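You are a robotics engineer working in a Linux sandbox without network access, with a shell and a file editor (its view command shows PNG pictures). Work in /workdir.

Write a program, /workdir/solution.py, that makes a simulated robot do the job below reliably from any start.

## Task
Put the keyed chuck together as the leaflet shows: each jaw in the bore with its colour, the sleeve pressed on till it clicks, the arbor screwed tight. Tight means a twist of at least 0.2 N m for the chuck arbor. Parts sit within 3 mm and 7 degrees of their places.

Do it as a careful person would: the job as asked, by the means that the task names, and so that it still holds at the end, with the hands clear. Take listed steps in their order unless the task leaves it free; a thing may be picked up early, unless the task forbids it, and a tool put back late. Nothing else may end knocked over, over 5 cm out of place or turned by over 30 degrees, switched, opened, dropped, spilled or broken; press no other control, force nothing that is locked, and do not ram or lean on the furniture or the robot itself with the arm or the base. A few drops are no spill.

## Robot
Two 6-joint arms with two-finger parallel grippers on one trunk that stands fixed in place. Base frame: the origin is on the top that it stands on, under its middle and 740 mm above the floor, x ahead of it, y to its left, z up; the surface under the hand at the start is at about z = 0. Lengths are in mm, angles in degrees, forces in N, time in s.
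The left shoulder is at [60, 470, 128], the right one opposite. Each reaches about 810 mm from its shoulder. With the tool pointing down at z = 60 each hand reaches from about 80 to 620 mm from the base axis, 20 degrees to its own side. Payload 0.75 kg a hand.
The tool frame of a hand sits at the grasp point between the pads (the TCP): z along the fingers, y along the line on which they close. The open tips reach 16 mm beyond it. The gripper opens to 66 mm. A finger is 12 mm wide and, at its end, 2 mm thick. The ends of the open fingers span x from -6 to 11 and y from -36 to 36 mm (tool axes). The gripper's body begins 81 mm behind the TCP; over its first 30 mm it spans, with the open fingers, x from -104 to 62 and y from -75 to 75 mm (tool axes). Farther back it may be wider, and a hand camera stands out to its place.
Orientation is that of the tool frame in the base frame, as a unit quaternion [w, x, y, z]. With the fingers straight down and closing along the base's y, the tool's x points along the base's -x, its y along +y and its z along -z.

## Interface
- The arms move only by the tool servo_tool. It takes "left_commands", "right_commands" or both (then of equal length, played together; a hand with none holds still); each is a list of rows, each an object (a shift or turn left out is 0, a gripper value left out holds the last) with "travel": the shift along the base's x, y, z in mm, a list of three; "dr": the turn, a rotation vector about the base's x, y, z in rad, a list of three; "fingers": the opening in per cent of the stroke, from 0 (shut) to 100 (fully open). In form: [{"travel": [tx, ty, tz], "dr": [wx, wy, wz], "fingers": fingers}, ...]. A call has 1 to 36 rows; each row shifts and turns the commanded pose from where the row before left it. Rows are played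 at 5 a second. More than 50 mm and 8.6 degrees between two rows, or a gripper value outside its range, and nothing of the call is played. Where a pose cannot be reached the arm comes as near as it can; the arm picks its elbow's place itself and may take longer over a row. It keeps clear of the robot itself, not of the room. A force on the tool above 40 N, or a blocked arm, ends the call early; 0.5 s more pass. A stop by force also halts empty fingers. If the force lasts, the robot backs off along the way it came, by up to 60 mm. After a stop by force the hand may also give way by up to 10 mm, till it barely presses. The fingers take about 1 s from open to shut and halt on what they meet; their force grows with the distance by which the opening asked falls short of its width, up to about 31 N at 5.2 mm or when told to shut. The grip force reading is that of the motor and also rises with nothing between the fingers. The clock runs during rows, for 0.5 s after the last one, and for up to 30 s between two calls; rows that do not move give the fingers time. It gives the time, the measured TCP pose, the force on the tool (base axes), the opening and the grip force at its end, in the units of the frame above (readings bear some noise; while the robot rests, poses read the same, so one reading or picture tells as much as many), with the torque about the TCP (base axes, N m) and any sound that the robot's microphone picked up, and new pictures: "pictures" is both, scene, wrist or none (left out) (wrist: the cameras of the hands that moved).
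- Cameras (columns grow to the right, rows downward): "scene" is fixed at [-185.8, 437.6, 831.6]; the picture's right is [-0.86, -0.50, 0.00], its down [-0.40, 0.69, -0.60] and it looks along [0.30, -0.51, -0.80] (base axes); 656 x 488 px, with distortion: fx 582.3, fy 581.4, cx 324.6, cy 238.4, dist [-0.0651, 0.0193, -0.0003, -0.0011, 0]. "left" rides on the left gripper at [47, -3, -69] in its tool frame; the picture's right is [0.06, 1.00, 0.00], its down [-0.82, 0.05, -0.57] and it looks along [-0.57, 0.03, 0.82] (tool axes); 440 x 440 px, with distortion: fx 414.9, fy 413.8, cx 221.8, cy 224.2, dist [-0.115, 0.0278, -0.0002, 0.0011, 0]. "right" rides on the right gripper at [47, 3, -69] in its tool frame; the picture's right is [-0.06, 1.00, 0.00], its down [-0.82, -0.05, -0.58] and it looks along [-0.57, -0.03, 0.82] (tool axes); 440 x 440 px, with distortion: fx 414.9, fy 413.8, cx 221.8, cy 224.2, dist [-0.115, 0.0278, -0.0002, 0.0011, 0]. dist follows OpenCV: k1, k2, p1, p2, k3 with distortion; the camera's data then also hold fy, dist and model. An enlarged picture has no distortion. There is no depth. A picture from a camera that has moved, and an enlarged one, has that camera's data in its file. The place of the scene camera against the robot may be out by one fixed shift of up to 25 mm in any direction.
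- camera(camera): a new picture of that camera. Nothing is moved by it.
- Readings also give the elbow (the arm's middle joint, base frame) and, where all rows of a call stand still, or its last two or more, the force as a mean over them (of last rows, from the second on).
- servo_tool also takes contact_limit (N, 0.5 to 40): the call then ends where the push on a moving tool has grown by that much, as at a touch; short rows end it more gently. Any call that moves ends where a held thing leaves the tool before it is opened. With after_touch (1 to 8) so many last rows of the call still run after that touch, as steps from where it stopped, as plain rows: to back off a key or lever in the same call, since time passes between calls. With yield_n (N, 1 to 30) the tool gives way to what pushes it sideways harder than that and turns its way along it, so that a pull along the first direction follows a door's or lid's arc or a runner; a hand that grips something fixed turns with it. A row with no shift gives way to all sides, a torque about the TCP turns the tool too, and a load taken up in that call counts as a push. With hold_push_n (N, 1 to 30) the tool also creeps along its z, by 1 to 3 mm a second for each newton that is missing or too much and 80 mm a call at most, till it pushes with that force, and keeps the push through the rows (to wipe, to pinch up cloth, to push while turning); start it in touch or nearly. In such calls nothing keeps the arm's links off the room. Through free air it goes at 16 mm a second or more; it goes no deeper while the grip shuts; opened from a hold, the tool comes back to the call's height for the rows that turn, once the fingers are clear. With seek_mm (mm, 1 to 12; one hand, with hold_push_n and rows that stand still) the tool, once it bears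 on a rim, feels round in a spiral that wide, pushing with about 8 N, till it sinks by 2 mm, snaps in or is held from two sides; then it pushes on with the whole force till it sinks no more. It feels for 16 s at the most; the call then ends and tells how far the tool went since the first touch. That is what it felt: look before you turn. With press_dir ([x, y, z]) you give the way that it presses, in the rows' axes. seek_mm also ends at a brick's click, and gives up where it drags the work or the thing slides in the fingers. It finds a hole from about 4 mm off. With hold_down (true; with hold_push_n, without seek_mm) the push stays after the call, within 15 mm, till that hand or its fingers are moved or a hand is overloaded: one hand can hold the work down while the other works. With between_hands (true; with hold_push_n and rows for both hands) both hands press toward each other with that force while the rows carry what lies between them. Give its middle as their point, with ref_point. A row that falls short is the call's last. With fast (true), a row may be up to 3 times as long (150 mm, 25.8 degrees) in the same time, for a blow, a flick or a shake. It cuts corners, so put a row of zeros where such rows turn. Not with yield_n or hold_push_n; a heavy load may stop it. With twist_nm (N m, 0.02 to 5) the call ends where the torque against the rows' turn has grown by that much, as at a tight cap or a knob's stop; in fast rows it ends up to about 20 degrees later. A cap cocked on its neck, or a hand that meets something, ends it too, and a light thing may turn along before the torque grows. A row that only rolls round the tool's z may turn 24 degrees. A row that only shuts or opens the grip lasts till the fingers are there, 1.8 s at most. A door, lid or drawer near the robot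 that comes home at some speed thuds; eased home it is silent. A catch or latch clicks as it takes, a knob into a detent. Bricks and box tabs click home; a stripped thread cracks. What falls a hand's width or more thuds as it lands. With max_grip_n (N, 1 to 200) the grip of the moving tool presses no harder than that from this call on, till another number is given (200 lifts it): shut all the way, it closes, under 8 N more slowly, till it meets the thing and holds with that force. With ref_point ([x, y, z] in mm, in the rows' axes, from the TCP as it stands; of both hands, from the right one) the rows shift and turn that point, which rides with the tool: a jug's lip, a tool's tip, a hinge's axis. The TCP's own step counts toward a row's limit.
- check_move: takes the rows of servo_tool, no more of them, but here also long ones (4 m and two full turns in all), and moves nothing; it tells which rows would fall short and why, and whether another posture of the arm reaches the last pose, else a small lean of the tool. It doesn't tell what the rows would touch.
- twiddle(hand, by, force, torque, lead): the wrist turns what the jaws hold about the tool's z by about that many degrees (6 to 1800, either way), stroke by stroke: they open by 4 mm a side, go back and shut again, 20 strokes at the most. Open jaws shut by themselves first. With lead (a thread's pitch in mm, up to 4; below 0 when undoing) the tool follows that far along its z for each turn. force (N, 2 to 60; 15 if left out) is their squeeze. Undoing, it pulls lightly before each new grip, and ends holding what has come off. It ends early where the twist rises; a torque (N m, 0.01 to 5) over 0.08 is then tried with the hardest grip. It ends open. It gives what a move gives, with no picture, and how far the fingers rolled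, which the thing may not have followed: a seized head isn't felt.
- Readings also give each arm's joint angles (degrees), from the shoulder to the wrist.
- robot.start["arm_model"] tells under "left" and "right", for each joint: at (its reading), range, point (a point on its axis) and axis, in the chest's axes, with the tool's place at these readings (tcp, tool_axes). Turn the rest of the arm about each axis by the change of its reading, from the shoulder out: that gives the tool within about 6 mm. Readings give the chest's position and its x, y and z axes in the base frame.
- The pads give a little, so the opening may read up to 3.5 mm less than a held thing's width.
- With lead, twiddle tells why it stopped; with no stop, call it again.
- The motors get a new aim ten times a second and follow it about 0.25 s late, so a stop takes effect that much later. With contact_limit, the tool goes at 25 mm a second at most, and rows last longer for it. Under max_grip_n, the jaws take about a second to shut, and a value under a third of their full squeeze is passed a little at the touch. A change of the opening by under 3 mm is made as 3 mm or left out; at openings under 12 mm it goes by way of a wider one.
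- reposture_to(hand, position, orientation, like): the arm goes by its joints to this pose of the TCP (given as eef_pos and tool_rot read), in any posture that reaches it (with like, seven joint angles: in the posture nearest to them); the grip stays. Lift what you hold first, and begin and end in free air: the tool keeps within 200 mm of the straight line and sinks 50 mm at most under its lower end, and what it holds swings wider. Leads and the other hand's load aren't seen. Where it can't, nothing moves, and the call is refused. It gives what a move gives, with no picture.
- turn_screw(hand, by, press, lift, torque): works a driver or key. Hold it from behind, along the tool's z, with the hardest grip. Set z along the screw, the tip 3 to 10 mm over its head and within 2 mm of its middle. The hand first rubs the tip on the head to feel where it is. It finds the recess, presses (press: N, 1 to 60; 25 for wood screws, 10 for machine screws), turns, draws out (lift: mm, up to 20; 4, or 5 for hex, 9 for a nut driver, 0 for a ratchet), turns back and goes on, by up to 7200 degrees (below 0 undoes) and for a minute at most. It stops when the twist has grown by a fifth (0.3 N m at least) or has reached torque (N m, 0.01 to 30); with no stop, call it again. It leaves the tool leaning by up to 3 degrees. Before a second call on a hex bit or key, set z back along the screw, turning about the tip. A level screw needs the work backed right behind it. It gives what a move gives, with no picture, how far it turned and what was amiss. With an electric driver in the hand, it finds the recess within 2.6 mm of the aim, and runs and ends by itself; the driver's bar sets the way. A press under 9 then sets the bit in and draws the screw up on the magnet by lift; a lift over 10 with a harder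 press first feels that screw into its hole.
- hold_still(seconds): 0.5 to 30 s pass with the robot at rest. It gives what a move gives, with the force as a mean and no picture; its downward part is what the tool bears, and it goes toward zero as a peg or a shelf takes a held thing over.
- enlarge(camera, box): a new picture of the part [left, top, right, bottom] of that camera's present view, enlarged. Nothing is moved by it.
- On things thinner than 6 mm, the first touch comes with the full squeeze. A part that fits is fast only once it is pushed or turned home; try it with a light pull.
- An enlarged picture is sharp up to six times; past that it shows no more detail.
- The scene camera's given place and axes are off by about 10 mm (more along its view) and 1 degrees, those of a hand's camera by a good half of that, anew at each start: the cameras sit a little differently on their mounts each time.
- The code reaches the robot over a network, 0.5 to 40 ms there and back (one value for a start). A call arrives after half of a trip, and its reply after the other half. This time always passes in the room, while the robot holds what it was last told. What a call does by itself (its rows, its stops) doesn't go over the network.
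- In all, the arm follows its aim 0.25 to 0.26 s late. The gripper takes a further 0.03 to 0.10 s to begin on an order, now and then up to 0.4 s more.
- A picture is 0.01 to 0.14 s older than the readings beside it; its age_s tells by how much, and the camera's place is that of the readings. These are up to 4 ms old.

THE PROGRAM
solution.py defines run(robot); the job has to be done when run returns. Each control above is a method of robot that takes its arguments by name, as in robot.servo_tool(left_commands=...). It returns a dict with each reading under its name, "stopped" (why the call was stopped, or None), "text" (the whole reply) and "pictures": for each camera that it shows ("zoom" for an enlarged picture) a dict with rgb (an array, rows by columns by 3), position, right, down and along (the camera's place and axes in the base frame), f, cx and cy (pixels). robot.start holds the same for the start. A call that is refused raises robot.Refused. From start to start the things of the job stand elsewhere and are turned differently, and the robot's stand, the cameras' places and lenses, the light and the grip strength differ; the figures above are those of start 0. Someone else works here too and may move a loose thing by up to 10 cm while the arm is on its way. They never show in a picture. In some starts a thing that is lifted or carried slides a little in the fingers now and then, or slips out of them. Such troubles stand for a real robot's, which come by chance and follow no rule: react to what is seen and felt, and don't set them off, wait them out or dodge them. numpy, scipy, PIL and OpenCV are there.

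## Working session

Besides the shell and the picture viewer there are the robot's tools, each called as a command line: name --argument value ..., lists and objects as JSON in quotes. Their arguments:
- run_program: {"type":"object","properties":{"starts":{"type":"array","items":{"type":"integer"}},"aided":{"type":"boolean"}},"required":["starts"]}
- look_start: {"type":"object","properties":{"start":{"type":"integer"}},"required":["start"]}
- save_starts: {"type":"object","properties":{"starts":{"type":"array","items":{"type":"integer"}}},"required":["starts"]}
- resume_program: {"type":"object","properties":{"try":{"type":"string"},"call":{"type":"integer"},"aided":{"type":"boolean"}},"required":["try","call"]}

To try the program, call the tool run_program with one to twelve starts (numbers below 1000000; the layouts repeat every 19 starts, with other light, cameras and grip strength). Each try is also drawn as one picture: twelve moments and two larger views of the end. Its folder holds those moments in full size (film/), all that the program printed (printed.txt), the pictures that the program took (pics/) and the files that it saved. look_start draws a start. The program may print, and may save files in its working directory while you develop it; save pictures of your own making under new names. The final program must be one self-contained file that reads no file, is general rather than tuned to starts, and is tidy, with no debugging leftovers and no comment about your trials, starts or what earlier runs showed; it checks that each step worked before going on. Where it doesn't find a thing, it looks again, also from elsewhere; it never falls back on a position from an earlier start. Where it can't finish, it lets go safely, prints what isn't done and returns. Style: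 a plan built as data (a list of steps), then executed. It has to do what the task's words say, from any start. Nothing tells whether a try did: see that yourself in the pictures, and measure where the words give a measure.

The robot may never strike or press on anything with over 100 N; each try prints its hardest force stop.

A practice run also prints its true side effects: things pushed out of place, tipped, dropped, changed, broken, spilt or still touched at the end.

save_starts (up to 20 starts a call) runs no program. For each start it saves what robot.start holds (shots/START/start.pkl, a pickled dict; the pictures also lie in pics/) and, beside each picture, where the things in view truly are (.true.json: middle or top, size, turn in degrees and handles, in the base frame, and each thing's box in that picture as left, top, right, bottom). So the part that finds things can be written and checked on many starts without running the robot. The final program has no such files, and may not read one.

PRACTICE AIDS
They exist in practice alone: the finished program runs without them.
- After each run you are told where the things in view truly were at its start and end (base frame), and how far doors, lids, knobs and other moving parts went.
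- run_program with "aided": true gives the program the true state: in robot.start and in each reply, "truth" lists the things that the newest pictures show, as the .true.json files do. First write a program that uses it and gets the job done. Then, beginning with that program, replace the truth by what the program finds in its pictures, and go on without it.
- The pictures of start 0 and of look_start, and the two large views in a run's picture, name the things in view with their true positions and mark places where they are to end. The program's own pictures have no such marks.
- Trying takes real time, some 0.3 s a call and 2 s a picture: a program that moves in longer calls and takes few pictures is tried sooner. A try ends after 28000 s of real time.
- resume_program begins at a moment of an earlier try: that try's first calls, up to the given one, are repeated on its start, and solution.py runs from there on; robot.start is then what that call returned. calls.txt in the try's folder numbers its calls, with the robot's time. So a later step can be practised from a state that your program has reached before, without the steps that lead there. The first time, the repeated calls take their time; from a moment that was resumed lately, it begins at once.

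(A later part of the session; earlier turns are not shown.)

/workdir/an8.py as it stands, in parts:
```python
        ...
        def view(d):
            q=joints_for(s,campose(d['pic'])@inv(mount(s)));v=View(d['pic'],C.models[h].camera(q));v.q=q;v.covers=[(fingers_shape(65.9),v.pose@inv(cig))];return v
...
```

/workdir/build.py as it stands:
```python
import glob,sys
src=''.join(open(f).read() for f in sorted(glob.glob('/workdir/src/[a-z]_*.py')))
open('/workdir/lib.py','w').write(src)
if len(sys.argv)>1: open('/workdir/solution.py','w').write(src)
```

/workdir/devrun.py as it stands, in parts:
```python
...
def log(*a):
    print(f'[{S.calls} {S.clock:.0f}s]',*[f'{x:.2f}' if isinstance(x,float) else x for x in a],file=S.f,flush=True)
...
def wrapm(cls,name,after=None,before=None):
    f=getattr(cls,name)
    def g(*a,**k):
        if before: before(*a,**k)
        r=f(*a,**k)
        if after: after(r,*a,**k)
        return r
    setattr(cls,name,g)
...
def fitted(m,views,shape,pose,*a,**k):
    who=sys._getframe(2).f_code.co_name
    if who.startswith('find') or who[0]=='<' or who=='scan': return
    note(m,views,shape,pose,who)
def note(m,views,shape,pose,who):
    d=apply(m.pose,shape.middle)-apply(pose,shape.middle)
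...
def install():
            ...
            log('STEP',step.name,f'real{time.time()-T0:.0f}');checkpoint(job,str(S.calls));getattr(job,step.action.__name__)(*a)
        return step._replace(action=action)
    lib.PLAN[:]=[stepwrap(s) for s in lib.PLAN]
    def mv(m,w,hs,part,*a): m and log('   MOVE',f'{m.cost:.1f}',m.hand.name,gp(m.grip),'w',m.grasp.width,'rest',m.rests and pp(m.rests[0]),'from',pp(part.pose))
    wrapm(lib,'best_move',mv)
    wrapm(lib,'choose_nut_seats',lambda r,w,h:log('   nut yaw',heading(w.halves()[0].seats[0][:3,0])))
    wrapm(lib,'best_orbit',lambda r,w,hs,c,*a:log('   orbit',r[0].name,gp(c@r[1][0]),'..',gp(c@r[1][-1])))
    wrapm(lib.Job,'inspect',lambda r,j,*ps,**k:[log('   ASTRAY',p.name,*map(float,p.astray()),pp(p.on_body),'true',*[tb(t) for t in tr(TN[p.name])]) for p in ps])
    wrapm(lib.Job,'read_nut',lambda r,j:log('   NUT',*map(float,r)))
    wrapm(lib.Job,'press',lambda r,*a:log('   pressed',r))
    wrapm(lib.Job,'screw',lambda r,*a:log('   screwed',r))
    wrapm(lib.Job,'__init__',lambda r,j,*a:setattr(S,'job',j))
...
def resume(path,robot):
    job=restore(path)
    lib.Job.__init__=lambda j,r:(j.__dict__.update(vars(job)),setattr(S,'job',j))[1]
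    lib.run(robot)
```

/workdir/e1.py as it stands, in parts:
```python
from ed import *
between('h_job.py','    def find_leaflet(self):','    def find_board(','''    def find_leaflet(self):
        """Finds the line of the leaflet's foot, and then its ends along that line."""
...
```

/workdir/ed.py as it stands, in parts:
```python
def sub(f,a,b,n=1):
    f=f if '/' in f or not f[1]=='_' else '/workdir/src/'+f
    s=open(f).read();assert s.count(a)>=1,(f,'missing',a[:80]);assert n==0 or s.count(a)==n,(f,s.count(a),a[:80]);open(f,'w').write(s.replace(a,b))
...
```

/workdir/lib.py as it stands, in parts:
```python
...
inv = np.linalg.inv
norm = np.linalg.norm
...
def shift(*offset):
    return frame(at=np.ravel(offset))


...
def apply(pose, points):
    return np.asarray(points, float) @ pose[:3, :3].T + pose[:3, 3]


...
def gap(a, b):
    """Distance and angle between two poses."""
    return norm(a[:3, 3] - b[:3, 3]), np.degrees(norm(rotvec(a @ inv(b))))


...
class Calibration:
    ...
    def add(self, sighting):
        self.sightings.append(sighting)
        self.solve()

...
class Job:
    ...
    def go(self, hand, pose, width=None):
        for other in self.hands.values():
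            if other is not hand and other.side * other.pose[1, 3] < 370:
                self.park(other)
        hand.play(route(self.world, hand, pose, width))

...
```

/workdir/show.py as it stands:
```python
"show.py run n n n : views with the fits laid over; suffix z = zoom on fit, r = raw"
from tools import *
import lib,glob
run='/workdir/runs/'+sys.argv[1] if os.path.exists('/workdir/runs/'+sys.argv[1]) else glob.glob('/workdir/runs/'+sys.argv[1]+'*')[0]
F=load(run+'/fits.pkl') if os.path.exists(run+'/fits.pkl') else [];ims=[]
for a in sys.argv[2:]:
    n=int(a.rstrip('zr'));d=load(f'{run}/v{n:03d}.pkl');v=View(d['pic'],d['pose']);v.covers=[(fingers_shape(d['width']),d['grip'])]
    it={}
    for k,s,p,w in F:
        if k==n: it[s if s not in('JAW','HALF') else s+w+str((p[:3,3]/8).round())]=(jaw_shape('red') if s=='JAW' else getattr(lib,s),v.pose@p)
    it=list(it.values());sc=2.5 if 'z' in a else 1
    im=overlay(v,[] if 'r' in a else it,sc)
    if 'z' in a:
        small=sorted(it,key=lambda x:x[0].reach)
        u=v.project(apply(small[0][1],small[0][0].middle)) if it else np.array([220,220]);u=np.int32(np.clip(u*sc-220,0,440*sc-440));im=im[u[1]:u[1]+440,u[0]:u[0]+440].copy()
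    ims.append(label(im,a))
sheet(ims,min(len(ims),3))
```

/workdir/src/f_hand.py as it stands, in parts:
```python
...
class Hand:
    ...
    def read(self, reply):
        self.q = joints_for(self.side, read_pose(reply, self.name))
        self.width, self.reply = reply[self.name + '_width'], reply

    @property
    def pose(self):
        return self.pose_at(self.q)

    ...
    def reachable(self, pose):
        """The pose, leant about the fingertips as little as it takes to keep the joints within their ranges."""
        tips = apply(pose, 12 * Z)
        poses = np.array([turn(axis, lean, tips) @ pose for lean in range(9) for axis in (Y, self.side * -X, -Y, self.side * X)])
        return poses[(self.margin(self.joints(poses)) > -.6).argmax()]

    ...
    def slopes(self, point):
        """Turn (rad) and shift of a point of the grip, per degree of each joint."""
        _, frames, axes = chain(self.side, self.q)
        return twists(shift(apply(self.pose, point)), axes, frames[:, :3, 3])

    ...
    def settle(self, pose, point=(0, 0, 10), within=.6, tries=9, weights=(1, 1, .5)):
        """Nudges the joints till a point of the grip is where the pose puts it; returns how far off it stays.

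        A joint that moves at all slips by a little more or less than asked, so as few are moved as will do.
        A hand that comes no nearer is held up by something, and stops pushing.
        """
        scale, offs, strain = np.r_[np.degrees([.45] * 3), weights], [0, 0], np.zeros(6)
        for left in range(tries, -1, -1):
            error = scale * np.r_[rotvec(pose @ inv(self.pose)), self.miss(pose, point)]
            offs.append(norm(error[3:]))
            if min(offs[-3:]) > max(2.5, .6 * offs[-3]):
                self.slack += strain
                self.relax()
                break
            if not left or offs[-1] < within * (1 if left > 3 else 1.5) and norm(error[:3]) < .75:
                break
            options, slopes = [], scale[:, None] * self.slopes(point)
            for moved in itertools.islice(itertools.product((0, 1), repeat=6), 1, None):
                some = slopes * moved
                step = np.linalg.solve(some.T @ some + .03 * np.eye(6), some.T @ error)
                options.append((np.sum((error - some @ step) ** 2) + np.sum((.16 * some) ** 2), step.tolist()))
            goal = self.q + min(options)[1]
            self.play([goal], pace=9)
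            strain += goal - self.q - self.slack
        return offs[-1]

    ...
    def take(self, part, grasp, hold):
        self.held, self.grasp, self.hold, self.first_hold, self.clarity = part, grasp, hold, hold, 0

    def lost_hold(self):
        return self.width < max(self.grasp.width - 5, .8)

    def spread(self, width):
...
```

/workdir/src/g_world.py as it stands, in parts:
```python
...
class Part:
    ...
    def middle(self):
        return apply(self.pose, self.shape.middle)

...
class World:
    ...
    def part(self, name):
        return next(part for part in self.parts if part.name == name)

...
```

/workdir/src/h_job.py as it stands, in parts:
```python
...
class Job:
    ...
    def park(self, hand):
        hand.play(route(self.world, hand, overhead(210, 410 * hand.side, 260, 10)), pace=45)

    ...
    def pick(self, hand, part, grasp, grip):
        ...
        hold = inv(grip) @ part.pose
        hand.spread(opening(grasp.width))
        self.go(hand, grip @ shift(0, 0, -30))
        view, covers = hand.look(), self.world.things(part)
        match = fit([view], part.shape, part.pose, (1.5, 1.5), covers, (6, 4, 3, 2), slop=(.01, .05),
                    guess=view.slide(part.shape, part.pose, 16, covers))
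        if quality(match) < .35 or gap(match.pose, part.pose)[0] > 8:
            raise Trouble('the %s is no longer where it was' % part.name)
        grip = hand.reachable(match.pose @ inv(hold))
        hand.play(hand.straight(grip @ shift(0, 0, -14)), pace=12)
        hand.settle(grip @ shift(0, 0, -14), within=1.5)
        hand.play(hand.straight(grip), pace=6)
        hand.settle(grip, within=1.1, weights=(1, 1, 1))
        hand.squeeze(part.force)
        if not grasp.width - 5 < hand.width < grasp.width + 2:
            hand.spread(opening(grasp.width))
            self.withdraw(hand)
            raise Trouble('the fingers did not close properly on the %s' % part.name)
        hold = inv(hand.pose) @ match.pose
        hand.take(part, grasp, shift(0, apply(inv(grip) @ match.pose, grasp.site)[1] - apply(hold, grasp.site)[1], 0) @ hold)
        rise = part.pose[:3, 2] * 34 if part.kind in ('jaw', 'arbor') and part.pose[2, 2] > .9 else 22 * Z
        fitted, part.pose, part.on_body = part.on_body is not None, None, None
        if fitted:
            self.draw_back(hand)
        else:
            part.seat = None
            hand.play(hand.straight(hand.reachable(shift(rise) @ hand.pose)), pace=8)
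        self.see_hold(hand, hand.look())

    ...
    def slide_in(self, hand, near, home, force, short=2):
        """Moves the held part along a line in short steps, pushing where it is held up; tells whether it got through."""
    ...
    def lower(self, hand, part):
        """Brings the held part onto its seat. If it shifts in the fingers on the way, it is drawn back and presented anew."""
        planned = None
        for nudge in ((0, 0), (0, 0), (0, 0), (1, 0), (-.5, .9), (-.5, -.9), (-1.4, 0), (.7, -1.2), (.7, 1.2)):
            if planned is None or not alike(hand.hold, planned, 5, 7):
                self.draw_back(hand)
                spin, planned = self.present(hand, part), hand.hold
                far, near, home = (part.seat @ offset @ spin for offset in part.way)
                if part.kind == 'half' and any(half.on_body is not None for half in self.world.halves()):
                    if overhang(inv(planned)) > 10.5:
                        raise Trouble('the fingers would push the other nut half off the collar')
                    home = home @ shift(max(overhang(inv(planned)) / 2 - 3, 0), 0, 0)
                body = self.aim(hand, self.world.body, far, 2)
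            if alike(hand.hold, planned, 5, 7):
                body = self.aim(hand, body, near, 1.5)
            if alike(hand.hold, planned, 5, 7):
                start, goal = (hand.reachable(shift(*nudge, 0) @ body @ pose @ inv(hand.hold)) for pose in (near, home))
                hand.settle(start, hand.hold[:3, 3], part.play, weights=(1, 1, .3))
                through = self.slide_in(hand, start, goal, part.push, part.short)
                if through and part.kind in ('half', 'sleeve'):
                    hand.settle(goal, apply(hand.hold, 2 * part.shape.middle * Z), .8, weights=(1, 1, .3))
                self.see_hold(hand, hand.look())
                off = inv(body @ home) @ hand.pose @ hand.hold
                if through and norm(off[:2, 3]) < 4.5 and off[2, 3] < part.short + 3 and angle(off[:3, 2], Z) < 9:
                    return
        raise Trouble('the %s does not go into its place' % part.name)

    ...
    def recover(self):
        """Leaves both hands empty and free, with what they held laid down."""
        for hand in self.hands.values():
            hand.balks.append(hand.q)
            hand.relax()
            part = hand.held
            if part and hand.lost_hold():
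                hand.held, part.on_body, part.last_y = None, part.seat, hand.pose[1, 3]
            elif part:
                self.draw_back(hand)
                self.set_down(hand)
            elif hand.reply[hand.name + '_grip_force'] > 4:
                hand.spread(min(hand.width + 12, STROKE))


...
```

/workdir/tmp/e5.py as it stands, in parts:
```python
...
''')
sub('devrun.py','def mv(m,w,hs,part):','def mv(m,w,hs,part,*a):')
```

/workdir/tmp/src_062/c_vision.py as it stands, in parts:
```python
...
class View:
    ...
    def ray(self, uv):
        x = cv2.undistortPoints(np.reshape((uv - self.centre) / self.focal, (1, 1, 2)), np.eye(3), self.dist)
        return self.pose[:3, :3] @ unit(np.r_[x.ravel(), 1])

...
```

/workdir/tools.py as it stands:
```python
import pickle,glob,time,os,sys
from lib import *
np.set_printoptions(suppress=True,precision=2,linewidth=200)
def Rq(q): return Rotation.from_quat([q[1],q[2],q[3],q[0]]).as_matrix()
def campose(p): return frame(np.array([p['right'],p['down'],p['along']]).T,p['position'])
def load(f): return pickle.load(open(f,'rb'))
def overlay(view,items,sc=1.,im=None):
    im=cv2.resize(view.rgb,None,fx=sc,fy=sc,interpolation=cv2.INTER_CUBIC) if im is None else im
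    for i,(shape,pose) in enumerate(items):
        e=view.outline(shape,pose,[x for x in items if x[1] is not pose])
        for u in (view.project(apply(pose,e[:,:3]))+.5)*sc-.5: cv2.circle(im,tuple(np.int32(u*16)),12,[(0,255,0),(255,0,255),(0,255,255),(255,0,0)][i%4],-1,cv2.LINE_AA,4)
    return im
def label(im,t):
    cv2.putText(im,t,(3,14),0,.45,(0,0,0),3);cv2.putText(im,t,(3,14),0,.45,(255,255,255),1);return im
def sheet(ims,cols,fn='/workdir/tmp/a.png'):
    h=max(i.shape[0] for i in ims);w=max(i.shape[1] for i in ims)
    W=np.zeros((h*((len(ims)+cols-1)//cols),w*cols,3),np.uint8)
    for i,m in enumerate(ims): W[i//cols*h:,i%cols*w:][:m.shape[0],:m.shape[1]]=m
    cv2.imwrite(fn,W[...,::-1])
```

```bash
cd /workdir; cat runs/065*/out.txt | grep squeezed | awk '{printf "%s/%s ", $4,$5}' | tr ' ' '\n' | sort -u | awk -F/ '$2<25' | tr '\n' ' '; python - <<'E'
from ed import *
sub('f_hand.py',"""        self.width, self.reply = reply[self.name + '_width'], reply
""","""        self.width, self.gripping, self.reply = reply[self.name + '_width'], reply[self.name + '_grip_force'] > 4, reply
""")
sub('f_hand.py',"""        return self.width < max(self.grasp.width - 5, .8)
""","""        return not self.gripping or self.width < max(self.grasp.width - 5, .8)
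""")
sub('f_hand.py',"""            if min(offs[-3:]) > max(2.5, .6 * offs[-3]):
""","""            if min(offs[-3:]) > max(2.5, .6 * offs[-3]) or norm(self.slopes(point)[3:] @ strain) > 3.5:
""")
sub('h_job.py',"elif hand.reply[hand.name + '_grip_force'] > 4:","elif hand.gripping:")
sub('h_job.py',"if not grasp.width - 5 < hand.width < grasp.width + 2:","if not (hand.gripping and grasp.width - 5 < hand.width < grasp.width + 2):")
sub('h_job.py',"""        grip = hand.reachable(match.pose @ inv(hold))
""","""        ray, rise = apply(match.pose, part.shape.middle) - view.pose[:3, 3], apply(match.pose, part.shape.middle)[2] - part.middle()[2]
        seen = shift(ray / ray[2] * (np.clip(rise, -1, 1) - rise)) @ match.pose
        grip = hand.reachable(seen @ inv(hold))
""")
sub('h_job.py',"""        hold = inv(hand.pose) @ match.pose
        hand.take(part, grasp, shift(0, apply(inv(grip) @ match.pose, grasp.site)[1] - apply(hold, grasp.site)[1], 0) @ hold)
""","""        hold = inv(hand.pose) @ seen
        hand.take(part, grasp, shift(0, apply(inv(grip) @ seen, grasp.site)[1] - apply(hold, grasp.site)[1], 0) @ hold)
""")
sub('h_job.py',"for nudge in ((0, 0), (0, 0), (0, 0), (1, 0), (-.5, .9), (-.5, -.9), (-1.4, 0), (.7, -1.2), (.7, 1.2)):","for attempt, nudge in enumerate([*3 * [(0, 0)], (1, 0), (-.5, .9), (-.5, -.9), (-1.4, 0), (.7, -1.2), (.7, 1.2)]):")
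sub('h_job.py',"through = self.slide_in(hand, start, goal, part.push, part.short)","through = self.slide_in(hand, start, goal, part.push, part.short + (part.kind == 'ring') * attempt / 3)")
sub('devrun.py',"    if who.startswith('find') or who[0]=='<' or who=='scan': return\n","    if who.startswith('find') or who[0]=='<' or who=='scan': return\n    if who=='fit_hold' and sys._getframe(3).f_code.co_name!='see_hold': return\n")
sub('devrun.py',"    wrapm(lib.Job,'read_nut'","    wrapm(lib.Hand,'take',lambda r,h,*a:setattr(S,'fh',h.first_hold))\n    wrapm(lib.Job,'see_hold',lambda r,j,h,v:h.first_hold is not getattr(S,'fh',0) and (log('   NEWHOLD',*map(float,gap(h.first_hold,getattr(S,'fh',h.hold)))),setattr(S,'fh',h.first_hold)))\n    wrapm(lib.Job,'read_nut'")
E
python build.py; cat > solution.py <<'E'
import sys; sys.path.insert(0,'/workdir')
from devrun import *
@guard
def run(robot): resume('057_start64/ck_422.pkl',robot)
E
sed -n '/^def fit(/,/^class Chart/p' src/c_vision.py
```

```text
3.10/12.40 3.20/13.70 3.40/13.20 3.60/12.50 3.60/13.60 3.80/13.70 3.90/12.20 33.60/0.10 4.40/12.70 46.50/8.70 46.60/8.90 46.80/9.20 46.90/8.30 47.20/9.60 47.40/11.20 47.60/10.10 47.60/10.50 47.60/10.80 47.60/10.90 47.60/11.20 47.60/9.50 47.60/9.70 47.60/9.80 47.70/10.00 47.70/10.80 47.70/9.30 47.70/9.70 47.70/9.90 47.90/9.90 def fit(views, shape, pose, spread, covers=(), reaches=(8, 5, 3, 2), axes=np.eye(3), slop=(.15, .5), guess=None):
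    """Lays a shape's edges on those of the pictures, each of which may be off by the slop.

    The Match tells the share of the visible edges and of the paint that the pictures bear out.
    """
    prior, tie, believed = stiffness(shape, pose, spread, axes), stiffness(shape, pose, slop), pose
    pose, own = pose if guess is None else guess, np.zeros((len(views), 6))
    for i, reach in enumerate(reaches):
        if i % 2 == 0:
            outlines = [view.outline(shape, pose, covers) for view in views]
        for _ in range(3):
            terms = [view.pull(edges, pose @ motion(step), reach) for view, edges, step in zip(views, outlines, own)]
            terms = [(h, g + h @ step, inv(h + tie)) for (h, g), step in zip(terms, own)]
            common = np.linalg.solve(prior + sum(tie @ soft @ h for h, _, soft in terms),
                                     sum(tie @ soft @ g for _, g, soft in terms) - prior @ step_of(inv(believed) @ pose))
            pose, own = pose @ motion(common), [soft @ (g - h @ common) for h, g, soft in terms]
    marks = np.concatenate([view.agreement(edges, pose @ motion(step)) for view, edges, step in zip(views, outlines, own)])
    paint = np.concatenate([view.painted(shape, pose @ motion(step), covers) for view, step in zip(views, own)])
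    return Match(pose, marks.sum() / (len(marks) + 4), (paint.sum() + .5) / (len(paint) + 1), len(marks), sum(h for h, _, _ in terms))


class Chart:
```

```bash
cd /workdir; sed -i "s/_grip_force'\] > 4, reply/_grip_force'] > 2.5, reply/" src/f_hand.py; python build.py
```

```text
(no output)
```

resume_program --try "057_start64" --call 422 --aided true

```text
start 64: the program ran to its end; ended at 1092 s after 64 calls; force stops 0; side effects: none; picture: runs/066_start64/film.png
truly, at the start (base frame, mm): chuck body on its stand middle [130.0, 24.0, 50.0], turned 117.0 degrees; red chuck jaw middle [137.0, 316.0, 36.0], turned -62.0 degrees; yellow chuck jaw middle [163.0, 267.0, 36.0], turned -62.0 degrees; blue chuck jaw middle [188.0, 219.0, 36.0], turned -62.0 degrees; split nut half middle [131.0, 149.0, 13.0], turned -5.0 degrees; split nut half middle [83.0, 190.0, 14.0], turned 117.0 degrees; back ring middle [95.0, -231.0, 20.0], turned -81.0 degrees; knurled sleeve middle [160.0, -126.0, 28.0], turned 6.0 degrees; chuck arbor middle [10.0, -201.0, 12.0], turned 176.0 degrees; chuck leaflet middle [403.0, 36.0, 133.0], turned -97.0 degrees; sleeve board middle [127.0, -177.0, 13.0], turned -81.0 degrees; jaw board middle [123.0, 246.0, 16.0], turned -62.0 degrees
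truly, at the end (base frame, mm): chuck body on its stand middle [130.0, 24.0, 50.0], turned 117.0 degrees; back ring middle [130.0, 24.0, 99.0], turned -132.0 degrees; knurled sleeve middle [130.0, 24.0, 76.0], turned 24.0 degrees; chuck arbor middle [60.0, -351.0, 12.0], turned -84.0 degrees; jaw board middle [123.0, 246.0, 16.0], turned -62.0 degrees; sleeve board middle [127.0, -177.0, 13.0], turned -81.0 degrees; chuck leaflet middle [403.0, 36.0, 133.0], turned -97.0 degrees
arbor: no hand can take the arbor
arbor: no hand can take the arbor
arbor: no hand can take the arbor
arbor: no hand can take the arbor
arbor: no hand can take the arbor
arbor: no hand can take the arbor
arbor: no hand can take the arbor
not done: arbor, tightening of the arbor
```

```bash
cd /workdir; grep -v "fit " runs/066_start64/out.txt | cut -c1-200 | head -24; python show.py 066_start64 135 136 2>&1 | tail -2
```

```text
[422 0s] STEP arbor real278
[422 0s] CHECKPOINT 422
[422 0s] install  cpu3
[422 0s] fetch arbor cpu3
[422 0s] locate arbor cpu3
[426 915s]    found ARBOR 0.72 [  58. -352.   13.] t101;
[426 915s]    MOVE 26.2 right [  71.1 -346.2   25.5] lean40@55 y-112 w 26 rest [ 153.5 -281.4   12.8] t90@-60 x120 from [  89.4 -359.2   19.1] t101@167 x-168
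[426 915s]    MOVE 26.2 right [  71.1 -346.2   25.5] lean40@55 y-112 w 26 rest [ 153.5 -281.4   12.8] t90@-60 x120 from [  89.4 -359.2   19.1] t101@167 x-168
[428 929s]   !!  right hand would fall short: row 4 (row 4: the arm would meet the robot's body; short by 16.0 mm and 0.0 degrees; no clear posture reaches the last pose from here)
[428 929s] TROUBLE no hand can take the arbor
[428 929s] recover cpu17
[430 931s] STEP arbor real299
[430 931s] CHECKPOINT 430
[430 931s] install  cpu18
[430 931s] fetch arbor cpu18
[430 931s] locate arbor cpu18
[435 941s]    found ARBOR 0.68 [  58. -352.   13.] t101;
[435 941s]    MOVE 26.5 right [  71.  -346.5   25.3] lean40@56 y-112 w 26 rest [ 153.5 -281.4   12.8] t90@-60 x120 from [  89.4 -359.4   18.9] t101@168 x-168
[435 941s]    MOVE 26.5 right [  71.  -346.5   25.3] lean40@56 y-112 w 26 rest [ 153.5 -281.4   12.8] t90@-60 x120 from [  89.4 -359.4   18.9] t101@168 x-168
[437 957s]   !!  right hand would fall short: row 4 (row 4: the arm would meet the robot's body; short by 16.0 mm and 0.0 degrees; no clear posture reaches the last pose from here)
[437 957s] TROUBLE no hand can take the arbor
[437 957s] recover cpu33
[439 958s] STEP arbor real321
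[439 958s] CHECKPOINT 439
```

View /workdir/tmp/a.png

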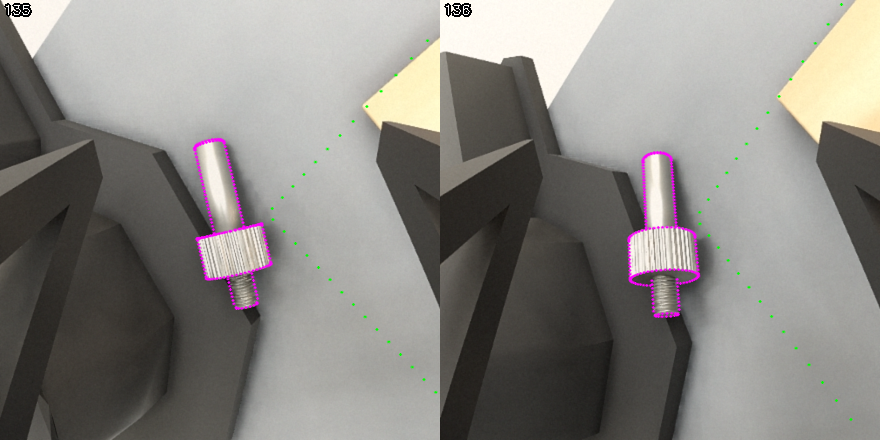

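```bash
cd /workdir; for d in runs/04[6-9]* runs/05[0-7]* runs/063* runs/065*; do [ -f $d/out.txt ] && grep -q "STEP survey" $d/out.txt && { echo -n "."; grep -n "TROUBLE.*\(left the tool\|slipped out\)" $d/out.txt | while IFS=: read n l; do echo; echo "$d $(head -$n $d/out.txt | grep 'STEP' | tail -1 | cut -c1-40) | $(head -$n $d/out.txt | grep -v 'fit \|!!\|TROUBLE' | tail -1 | cut -c1-60) | $(echo $l | cut -c1-75) | $(tail -n +$n $d/out.txt | grep -m1 MOVE | sed 's/.*from//')"; done; }; done; echo; grep -c NEWHOLD runs/066*/out.txt
```

```text
.
runs/046_start1 [587 1158s] STEP arbor real1066 | [624 1239s] draw_back right cpu307 | [625 1244s] TROUBLE the right arm was stopped: stopped in row 7 (right hand |  [ 152.2 -294.9   13.2] t91@-40 x42
....
runs/046_start5 [232 511s] STEP sleeve real587 | [244 541s]    squeezed 54.60 33.30 [ 137.8 -116.3   44.2] le | [245 543s] TROUBLE the right arm was stopped: stopped in row 6 (right hand) |  [ 129.4 -117.4    8.9] t0@-89 x10
.......
runs/048_start9 [230 509s] STEP second nut half real543 | [242 535s] draw_back left cpu160 | [243 539s] TROUBLE the left arm was stopped: stopped in row 4 (left hand):  |  [ 86.  202.    8.9] t0@23 x-7

runs/048_start9 [417 874s] STEP arbor real868 | [430 911s]    squeezed 15.20 32.80 [   6.4 -221.2   31.5] le | [431 914s] TROUBLE the right arm was stopped: stopped in row 11 (right hand |  [ -10.4 -238.2   18.7] t102@57 x57
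..
runs/049_start14 [173 378s] STEP first nut half real399 | [186 405s] draw_back left cpu125 | [187 411s] TROUBLE the left arm was stopped: stopped in row 12 (left hand): |  [236.6 234.6  33.5] t90@155 x-120
...............
runs/056_start64 [71 166s] STEP red jaw real412 | [84 208s]    squeezed 8.20 27.80 [124.8 302.2  68.8] lean14@ | [85 211s] TROUBLE the left arm was stopped: stopped in row 9 (left hand): t |  [123.6 300.8   9. ] t0@-110 x0

runs/056_start64 [260 567s] STEP yellow jaw real988 | [271 597s]    squeezed 8.20 28.00 [146.7 251.9  68. ] lean0@ | [272 599s] TROUBLE the left arm was stopped: stopped in row 8 (left hand):  |  [145.9 252.4   9. ] t0@68 x-65
.........
runs/057_start64 [376 817s] STEP arbor real1034 | [388 851s] set_down right  cpu259 | [389 855s] TROUBLE the right arm was stopped: stopped in row 9 (right hand) | 
.
runs/057_start70 [211 494s] STEP second nut half real671 | [223 526s]    squeezed 47.50 10.30 [121.9 300.   28. ] lean1 | [224 528s] TROUBLE the left arm was stopped: stopped in row 6 (left hand):  |  [124.  303.4   8.8] t0@-175 x-147
.
runs/057_start72 [356 819s] STEP second nut half real1095 | [391 900s]    squeezed 47.50 9.60 [216.2 404.3  15.6] lean47 | [392 902s] TROUBLE the left arm was stopped: stopped in row 6 (left hand):  |  [221.3 409.   -0.2] t0@-130 x-143
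...
runs/057_start75 [408 884s] STEP arbor real1129 | [420 911s] draw_back right cpu284 | [421 917s] TROUBLE the right arm was stopped: stopped in row 4 (right hand) |  [ 242.  -159.9   31.6] t105@177 x-174
........
runs/063_start90 [420 919s] STEP arbor real1181 | [432 943s] draw_back right cpu266 | [433 950s] TROUBLE the right arm was stopped: stopped in row 8 (right hand) |  [ 117.2 -217.8   27.3] t101@126 x110

runs/063_start90 [435 952s] STEP arbor real1220 | [472 1036s] set_down right  cpu306 | [473 1042s] TROUBLE the right arm was stopped: stopped in row 14 (right han |  [ 115.9 -278.5   21.8] t90@51 x143
...
runs/065_start101 [293 648s] STEP sleeve real896 | [306 676s] draw_back right cpu185 | [307 680s] TROUBLE the right arm was stopped: stopped in row 6 (right hand) |  [  69.  -133.1   36.2] t90@-89 x10
......
0
```

```bash
cd /workdir; cat > drops.py <<'E'
import sys; sys.path.insert(0,'/workdir')
from devrun import *
def inject(robot,p=.6):
    rng=np.random.default_rng(int(abs(sum(robot.start['left_eef_pos']))*10));seen=set();go=lib.Job.go
    def mygo(job,hand,pose,width=None):
        part=hand.held
        if part and part.name not in seen:
            seen.add(part.name)
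            if rng.random()<(p if part.kind!='jaw' else p/2):
                real=hand.robot
                class R:
                    def __getattr__(s,k): return getattr(real,k)
                    def servo_tool(s,**kw):
                        k=hand.name+'_commands';rows=kw[k];n=int(rng.integers(2,max(3,len(rows)-2)))
                        rows=[dict(r) for r in rows[:n+3]];rows[min(n,len(rows)-1)]['fingers']=min(100,(hand.width+14)/.66);kw[k]=rows
                        r=real.servo_tool(**kw);r['stopped']='injected drop';log('DROP',part.name,n,r[hand.name+'_eef_pos']);return r
                for o in job.hands.values():
                    if o is not hand and o.side*o.pose[1,3]<370: job.park(o)
                hand.robot=R()
                try: return go(job,hand,pose,width)
                finally: hand.robot=real
        return go(job,hand,pose,width)
    lib.Job.go=mygo
@guard
def run(robot): inject(robot);lib.run(robot)
E
cp drops.py solution.py
```

```text
(no output)
```

run_program --starts '[95,96,97,98,99,104,105,109]' --aided true

```text
start 95: the program ran to its end; ended at 730 s after 298 calls; force stops 0; side effects: none; picture: runs/067_start95/film.png
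truly, at the start (base frame, mm): chuck body on its stand middle [135.0, 22.0, 50.0], turned 128.0 degrees; red chuck jaw middle [205.0, 283.0, 36.0], turned -95.0 degrees; yellow chuck jaw middle [200.0, 228.0, 36.0], turned -95.0 degrees; blue chuck jaw middle [194.0, 173.0, 36.0], turned -95.0 degrees; split nut half middle [52.0, 167.0, 14.0], turned 13.0 degrees; split nut half middle [223.0, 325.0, 11.0], turned 131.0 degrees; back ring middle [87.0, -223.0, 20.0], turned -89.0 degrees; knurled sleeve middle [47.0, -125.0, 28.0], turned -100.0 degrees; chuck arbor middle [184.0, -288.0, 16.0], turned -89.0 degrees; chuck leaflet middle [388.0, 28.0, 133.0], turned -94.0 degrees; jaw board middle [155.0, 232.0, 16.0], turned -95.0 degrees; sleeve board middle [126.0, -175.0, 13.0], turned -89.0 degrees
truly, at the end (base frame, mm): chuck body on its stand middle [135.0, 22.0, 50.0], turned 128.0 degrees; red chuck jaw middle [205.0, 283.0, 36.0], turned -95.0 degrees; yellow chuck jaw middle [200.0, 228.0, 36.0], turned -95.0 degrees; blue chuck jaw middle [194.0, 173.0, 36.0], turned -95.0 degrees; split nut half middle [52.0, 167.0, 14.0], turned 13.0 degrees; split nut half middle [223.0, 325.0, 11.0], turned 131.0 degrees; back ring middle [87.0, -223.0, 20.0], turned -89.0 degrees; knurled sleeve middle [47.0, -125.0, 28.0], turned -100.0 degrees; chuck arbor middle [184.0, -288.0, 16.0], turned -89.0 degrees; jaw board middle [155.0, 232.0, 16.0], turned -95.0 degrees; sleeve board middle [126.0, -175.0, 13.0], turned -89.0 degrees
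survey of the table: the chuck body does not keep still
survey of the table: the chuck body does not keep still
survey of the table: the chuck body does not keep still
survey of the table: the chuck body does not keep still
survey of the table: a pose is out of reach
survey of the table: a pose is out of reach
survey of the table: a pose is out of reach
not done: survey of the table, search for the parts, red jaw, yellow jaw, blue jaw, first nut half, second nut half, closing of the nut, sleeve, click of the sleeve, back ring, arbor, tightening of the arbor

start 96: the program ran to its end; ended at 2037 s after 929 calls; force stops 0; side effects: none; picture: runs/067_start96/film.png
truly, at the start (base frame, mm): chuck body on its stand middle [128.0, 9.0, 50.0], turned 64.0 degrees; red chuck jaw middle [205.0, 335.0, 36.0], turned -81.0 degrees; yellow chuck jaw middle [214.0, 281.0, 36.0], turned -81.0 degrees; blue chuck jaw middle [222.0, 227.0, 36.0], turned -81.0 degrees; split nut half middle [80.0, 243.0, 12.0], turned -108.0 degrees; split nut half middle [172.0, 225.0, 14.0], turned -96.0 degrees; back ring middle [89.0, -253.0, 20.0], turned -78.0 degrees; knurled sleeve middle [158.0, -118.0, 28.0], turned -142.0 degrees; chuck arbor middle [126.0, -314.0, 13.0], turned -12.0 degrees; chuck leaflet middle [412.0, 16.0, 133.0], turned -88.0 degrees; sleeve board middle [119.0, -198.0, 13.0], turned -78.0 degrees; jaw board middle [169.0, 274.0, 16.0], turned -81.0 degrees
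truly, at the end (base frame, mm): chuck body on its stand middle [128.0, 10.0, 50.0], turned 64.0 degrees; red chuck jaw middle [117.0, 15.0, 56.0], turned -89.0 degrees; yellow chuck jaw middle [129.0, -3.0, 56.0], turned -19.0 degrees; split nut half middle [133.0, 21.0, 67.0], turned 68.0 degrees; split nut half middle [123.0, -2.0, 67.0], turned -114.0 degrees; back ring middle [128.0, 10.0, 99.0], turned -119.0 degrees; knurled sleeve middle [128.0, 10.0, 76.0], turned -32.0 degrees; chuck arbor middle [128.0, 10.0, 120.0], turned -18.0 degrees; jaw board middle [169.0, 274.0, 16.0], turned -81.0 degrees; sleeve board middle [119.0, -198.0, 13.0], turned -78.0 degrees
red jaw: the left arm was stopped: injected drop
first nut half: the left arm was stopped: injected drop
sleeve: the right arm was stopped: injected drop
sleeve: the sleeve cannot be fitted as it is held
back ring: the right arm was stopped: injected drop
arbor: the right arm was stopped: injected drop
the chuck is assembled

start 97: the program ran to its end; ended at 1482 s after 658 calls; force stops 0; side effects: none; picture: runs/067_start97/film.png
truly, at the start (base frame, mm): chuck body on its stand middle [194.0, 22.0, 50.0], turned 153.0 degrees; red chuck jaw middle [186.0, 313.0, 36.0], turned -74.0 degrees; yellow chuck jaw middle [202.0, 260.0, 36.0], turned -74.0 degrees; blue chuck jaw middle [217.0, 207.0, 36.0], turned -74.0 degrees; split nut half middle [60.0, 306.0, 14.0], turned 83.0 degrees; split nut half middle [138.0, 164.0, 14.0], turned 107.0 degrees; back ring middle [137.0, -263.0, 20.0], turned -81.0 degrees; knurled sleeve middle [179.0, -155.0, 28.0], turned 9.0 degrees; chuck arbor middle [2.0, -210.0, 13.0], turned 121.0 degrees; chuck leaflet middle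 [406.0, -44.0, 133.0], turned -86.0 degrees; sleeve board middle [170.0, -209.0, 13.0], turned -81.0 degrees; jaw board middle [158.0, 248.0, 16.0], turned -74.0 degrees
truly, at the end (base frame, mm): chuck body on its stand middle [194.0, 22.0, 50.0], turned 153.0 degrees; red chuck jaw middle [188.0, 11.0, 56.0], turned -94.0 degrees; yellow chuck jaw middle [206.0, 23.0, 56.0], turned -81.0 degrees; blue chuck jaw middle [187.0, 33.0, 56.0], turned 128.0 degrees; split nut half middle [182.0, 28.0, 67.0], turned 153.0 degrees; split nut half middle [205.0, 17.0, 67.0], turned -26.0 degrees; back ring middle [193.0, 22.0, 99.0], turned -88.0 degrees; knurled sleeve middle [194.0, 22.0, 76.0], turned -26.0 degrees; chuck arbor middle [194.0, 22.0, 120.0], turned 54.0 degrees; jaw board middle [158.0, 248.0, 16.0], turned -74.0 degrees; sleeve board middle [170.0, -209.0, 13.0], turned -81.0 degrees
first nut half: the left arm was stopped: injected drop
sleeve: the right arm was stopped: injected drop
arbor: the right arm was stopped: injected drop
the chuck is assembled

start 98: the program ran to its end; ended at 2546 s after 1045 calls; force stops 0; side effects: none; picture: runs/067_start98/film.png
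truly, at the start (base frame, mm): chuck body on its stand middle [129.0, 21.0, 50.0], turned 116.0 degrees; red chuck jaw middle [169.0, 286.0, 36.0], turned -106.0 degrees; yellow chuck jaw middle [154.0, 233.0, 36.0], turned -106.0 degrees; blue chuck jaw middle [139.0, 180.0, 36.0], turned -106.0 degrees; split nut half middle [38.0, 264.0, 14.0], turned -25.0 degrees; split nut half middle [99.0, 194.0, 14.0], turned -30.0 degrees; back ring middle [77.0, -243.0, 20.0], turned -102.0 degrees; knurled sleeve middle [69.0, -167.0, 28.0], turned 163.0 degrees; chuck arbor middle [74.0, -325.0, 12.0], turned -131.0 degrees; chuck leaflet middle [367.0, 51.0, 133.0], turned -95.0 degrees; sleeve board middle [126.0, -204.0, 13.0], turned -102.0 degrees; jaw board middle [111.0, 246.0, 16.0], turned -106.0 degrees
truly, at the end (base frame, mm): chuck body on its stand middle [129.0, 22.0, 50.0], turned 116.0 degrees; yellow chuck jaw middle [139.0, 14.0, 56.0], turned 105.0 degrees; blue chuck jaw middle [130.0, 34.0, 56.0], turned 37.0 degrees; split nut half middle [123.0, 33.0, 67.0], turned 113.0 degrees; split nut half middle [134.0, 11.0, 67.0], turned -65.0 degrees; back ring middle [129.0, 22.0, 99.0], turned -169.0 degrees; knurled sleeve middle [129.0, 22.0, 76.0], turned 133.0 degrees; chuck arbor middle [129.0, 22.0, 120.0], turned -117.0 degrees; jaw board middle [111.0, 246.0, 16.0], turned -106.0 degrees; sleeve board middle [126.0, -204.0, 13.0], turned -102.0 degrees; chuck leaflet middle [375.0, 49.0, 133.0], turned -94.0 degrees
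red jaw: the left arm was stopped: injected drop
red jaw: the red jaw was not found on the table
red jaw: the red jaw is not on the chuck
yellow jaw: the left arm was stopped: injected drop
yellow jaw: the left arm was stopped: stopped in row 4 (left hand): the held thing left the tool; the commanded pose is now the measured one
yellow jaw: the fingers did not close properly on the yellow jaw
yellow jaw: the yellow jaw is no longer where it was
blue jaw: the left arm was stopped: injected drop
second nut half: the left arm was stopped: injected drop
sleeve: the right arm was stopped: injected drop
arbor: the right arm was stopped: injected drop
the chuck is assembled

start 99: the program ran to its end; ended at 1425 s after 614 calls; force stops 0; side effects: none; picture: runs/067_start99/film.png
truly, at the start (base frame, mm): chuck body on its stand middle [160.0, 9.0, 50.0], turned 68.0 degrees; red chuck jaw middle [212.0, 291.0, 36.0], turned -85.0 degrees; yellow chuck jaw middle [217.0, 236.0, 36.0], turned -85.0 degrees; blue chuck jaw middle [222.0, 182.0, 36.0], turned -85.0 degrees; split nut half middle [164.0, 212.0, 14.0], turned -177.0 degrees; split nut half middle [106.0, 147.0, 14.0], turned -112.0 degrees; back ring middle [37.0, -238.0, 20.0], turned -97.0 degrees; knurled sleeve middle [133.0, -141.0, 28.0], turned -87.0 degrees; chuck arbor middle [55.0, -311.0, 14.0], turned -103.0 degrees; chuck leaflet middle [415.0, 40.0, 133.0], turned -94.0 degrees; jaw board middle [172.0, 232.0, 16.0], turned -85.0 degrees; sleeve board middle [83.0, -195.0, 13.0], turned -97.0 degrees
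truly, at the end (base frame, mm): chuck body on its stand middle [160.0, 9.0, 50.0], turned 68.0 degrees; red chuck jaw middle [149.0, 14.0, 56.0], turned -23.0 degrees; yellow chuck jaw middle [162.0, -3.0, 56.0], turned 133.0 degrees; blue chuck jaw middle [170.0, 17.0, 56.0], turned 124.0 degrees; split nut half middle [156.0, -2.0, 67.0], turned -112.0 degrees; split nut half middle [165.0, 21.0, 67.0], turned 67.0 degrees; back ring middle [160.0, 9.0, 99.0], turned -97.0 degrees; knurled sleeve middle [160.0, 9.0, 76.0], turned -52.0 degrees; chuck arbor middle [160.0, 9.0, 120.0], turned -99.0 degrees; jaw board middle [172.0, 233.0, 16.0], turned -85.0 degrees; sleeve board middle [82.0, -195.0, 13.0], turned -97.0 degrees; chuck leaflet middle [415.0, 40.0, 133.0], turned -94.0 degrees
blue jaw: the left arm was stopped: injected drop
back ring: the right arm was stopped: injected drop
the chuck is assembled

start 104: the program ran to its end; ended at 2718 s after 1194 calls; force stops 0; side effects: none; picture: runs/067_start104/film.png
truly, at the start (base frame, mm): chuck body on its stand middle [172.0, 23.0, 50.0], turned -62.0 degrees; red chuck jaw middle [185.0, 296.0, 36.0], turned -95.0 degrees; yellow chuck jaw middle [180.0, 241.0, 36.0], turned -95.0 degrees; blue chuck jaw middle [176.0, 186.0, 36.0], turned -95.0 degrees; split nut half middle [35.0, 244.0, 12.0], turned 160.0 degrees; split nut half middle [132.0, 204.0, 14.0], turned -1.0 degrees; back ring middle [123.0, -229.0, 20.0], turned -100.0 degrees; knurled sleeve middle [175.0, -110.0, 28.0], turned 84.0 degrees; chuck arbor middle [6.0, -202.0, 13.0], turned 50.0 degrees; chuck leaflet middle [404.0, 91.0, 133.0], turned -93.0 degrees; sleeve board middle [171.0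, -189.0, 13.0], turned -100.0 degrees; jaw board middle [135.0, 245.0, 16.0], turned -95.0 degrees
truly, at the end (base frame, mm): chuck body on its stand middle [124.0, 58.0, 50.0], turned -61.0 degrees; red chuck jaw middle [135.0, 64.0, 56.0], turned 155.0 degrees; yellow chuck jaw middle [113.0, 65.0, 56.0], turned -164.0 degrees; split nut half middle [118.0, 69.0, 67.0], turned 117.0 degrees; split nut half middle [130.0, 47.0, 67.0], turned -63.0 degrees; back ring middle [124.0, 58.0, 99.0], turned -177.0 degrees; knurled sleeve middle [124.0, 58.0, 76.0], turned 131.0 degrees; chuck arbor middle [124.0, 58.0, 120.0], turned 105.0 degrees; jaw board middle [135.0, 245.0, 16.0], turned -95.0 degrees; sleeve board middle [169.0, -194.0, 13.0], turned -98.0 degrees; chuck leaflet middle [405.0, 91.0, 133.0], turned -93.0 degrees
red jaw: the left arm was stopped: injected drop
red jaw: the red jaw cannot be fitted as it is held
yellow jaw: the left arm was stopped: injected drop
blue jaw: the left arm was stopped: injected drop
blue jaw: the fingers did not close properly on the blue jaw
blue jaw: the fingers did not close properly on the blue jaw
blue jaw: no free way for the right arm
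blue jaw: the blue jaw is not on the chuck
first nut half: the left arm was stopped: injected drop
first nut half: the left arm was stopped: stopped in row 5 (left hand): the held thing left the tool; the commanded pose is now the measured one
second nut half: the left arm was stopped: injected drop
back ring: the right arm was stopped: injected drop
arbor: the right arm was stopped: stopped in row 18 (right hand): the held thing left the tool; the commanded pose is now the measured one
the chuck is assembled

start 105: the program ran to its end; ended at 2002 s after 870 calls; force stops 0; side effects: none; picture: runs/067_start105/film.png
truly, at the start (base frame, mm): chuck body on its stand middle [188.0, -25.0, 50.0], turned 165.0 degrees; red chuck jaw middle [202.0, 210.0, 36.0], turned -99.0 degrees; yellow chuck jaw middle [194.0, 155.0, 36.0], turned -99.0 degrees; blue chuck jaw middle [186.0, 101.0, 36.0], turned -99.0 degrees; split nut half middle [140.0, 288.0, 5.0], turned -106.0 degrees; split nut half middle [29.0, 113.0, 12.0], turned -130.0 degrees; back ring middle [82.0, -294.0, 20.0], turned -87.0 degrees; knurled sleeve middle [163.0, -152.0, 28.0], turned 57.0 degrees; chuck arbor middle [147.0, -334.0, 22.0], turned -72.0 degrees; chuck leaflet middle [411.0, 50.0, 133.0], turned -84.0 degrees; jaw board middle [149.0, 162.0, 16.0], turned -99.0 degrees; sleeve board middle [120.0, -245.0, 13.0], turned -87.0 degrees
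truly, at the end (base frame, mm): chuck body on its stand middle [188.0, -25.0, 50.0], turned 165.0 degrees; red chuck jaw middle [185.0, -37.0, 56.0], turned -113.0 degrees; yellow chuck jaw middle [200.0, -21.0, 56.0], turned -21.0 degrees; blue chuck jaw middle [179.0, -16.0, 56.0], turned 160.0 degrees; split nut half middle [175.0, -21.0, 67.0], turned 163.0 degrees; split nut half middle [200.0, -28.0, 67.0], turned -14.0 degrees; back ring middle [188.0, -25.0, 99.0], turned 0.0 degrees; knurled sleeve middle [188.0, -25.0, 76.0], turned 102.0 degrees; chuck arbor middle [188.0, -25.0, 120.0], turned -55.0 degrees; sleeve board middle [120.0, -245.0, 13.0], turned -87.0 degrees; jaw board middle [149.0, 163.0, 16.0], turned -98.0 degrees; chuck leaflet middle [412.0, 50.0, 133.0], turned -84.0 degrees
red jaw: the left arm was stopped: injected drop
red jaw: the red jaw was not found on the table
red jaw: the red jaw is not on the chuck
first nut half: the left arm was stopped: injected drop
second nut half: the left arm was stopped: injected drop
sleeve: the right arm was stopped: injected drop
back ring: the right arm was stopped: injected drop
the chuck is assembled

start 109: the program ran to its end; ended at 681 s after 292 calls; force stops 0; side effects: none; picture: runs/067_start109/film.png
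truly, at the start (base frame, mm): chuck body on its stand middle [186.0, 7.0, 50.0], turned 79.0 degrees; red chuck jaw middle [211.0, 252.0, 36.0], turned -110.0 degrees; yellow chuck jaw middle [192.0, 200.0, 36.0], turned -110.0 degrees; blue chuck jaw middle [173.0, 149.0, 36.0], turned -110.0 degrees; split nut half middle [216.0, 297.0, 12.0], turned 83.0 degrees; split nut half middle [80.0, 296.0, 13.0], turned -109.0 degrees; back ring middle [119.0, -232.0, 20.0], turned -93.0 degrees; knurled sleeve middle [68.0, -165.0, 28.0], turned 10.0 degrees; chuck arbor middle [171.0, -270.0, 22.0], turned 105.0 degrees; chuck leaflet middle [398.0, 72.0, 133.0], turned -93.0 degrees; sleeve board middle [161.0, -186.0, 13.0], turned -93.0 degrees; jaw board middle [150.0, 216.0, 16.0], turned -110.0 degrees
truly, at the end (base frame, mm): chuck body on its stand middle [179.0, 7.0, 50.0], turned 73.0 degrees; red chuck jaw middle [167.0, 10.0, 56.0], turned -61.0 degrees; yellow chuck jaw middle [182.0, -6.0, 56.0], turned -167.0 degrees; blue chuck jaw middle [188.0, 16.0, 56.0], turned 34.0 degrees; split nut half middle [216.0, 298.0, 12.0], turned 83.0 degrees; split nut half middle [198.0, -82.0, 12.0], turned -12.0 degrees; back ring middle [119.0, -232.0, 20.0], turned -93.0 degrees; knurled sleeve middle [68.0, -165.0, 28.0], turned 10.0 degrees; chuck arbor middle [171.0, -270.0, 22.0], turned 105.0 degrees; chuck leaflet middle [398.0, 72.0, 133.0], turned -93.0 degrees; sleeve board middle [161.0, -186.0, 13.0], turned -93.0 degrees; jaw board middle [149.0, 217.0, 16.0], turned -110.0 degrees
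first nut half: the first nut half is no longer where it was
first nut half: the left arm was stopped: injected drop
first nut half: the left arm was stopped: stopped in row 5 (left hand): the held thing left the tool; the commanded pose is now the measured one
first nut half: the left arm was stopped: stopped in row 6 (left hand): the held thing left the tool; the commanded pose is now the measured one
first nut half: the first nut half is not on the chuck
and 1 has a mismatch in its core dimension 0, with gufunc signature (n?,k),(k,m?)->(n?,m?) (size 4 is different from 0)
```

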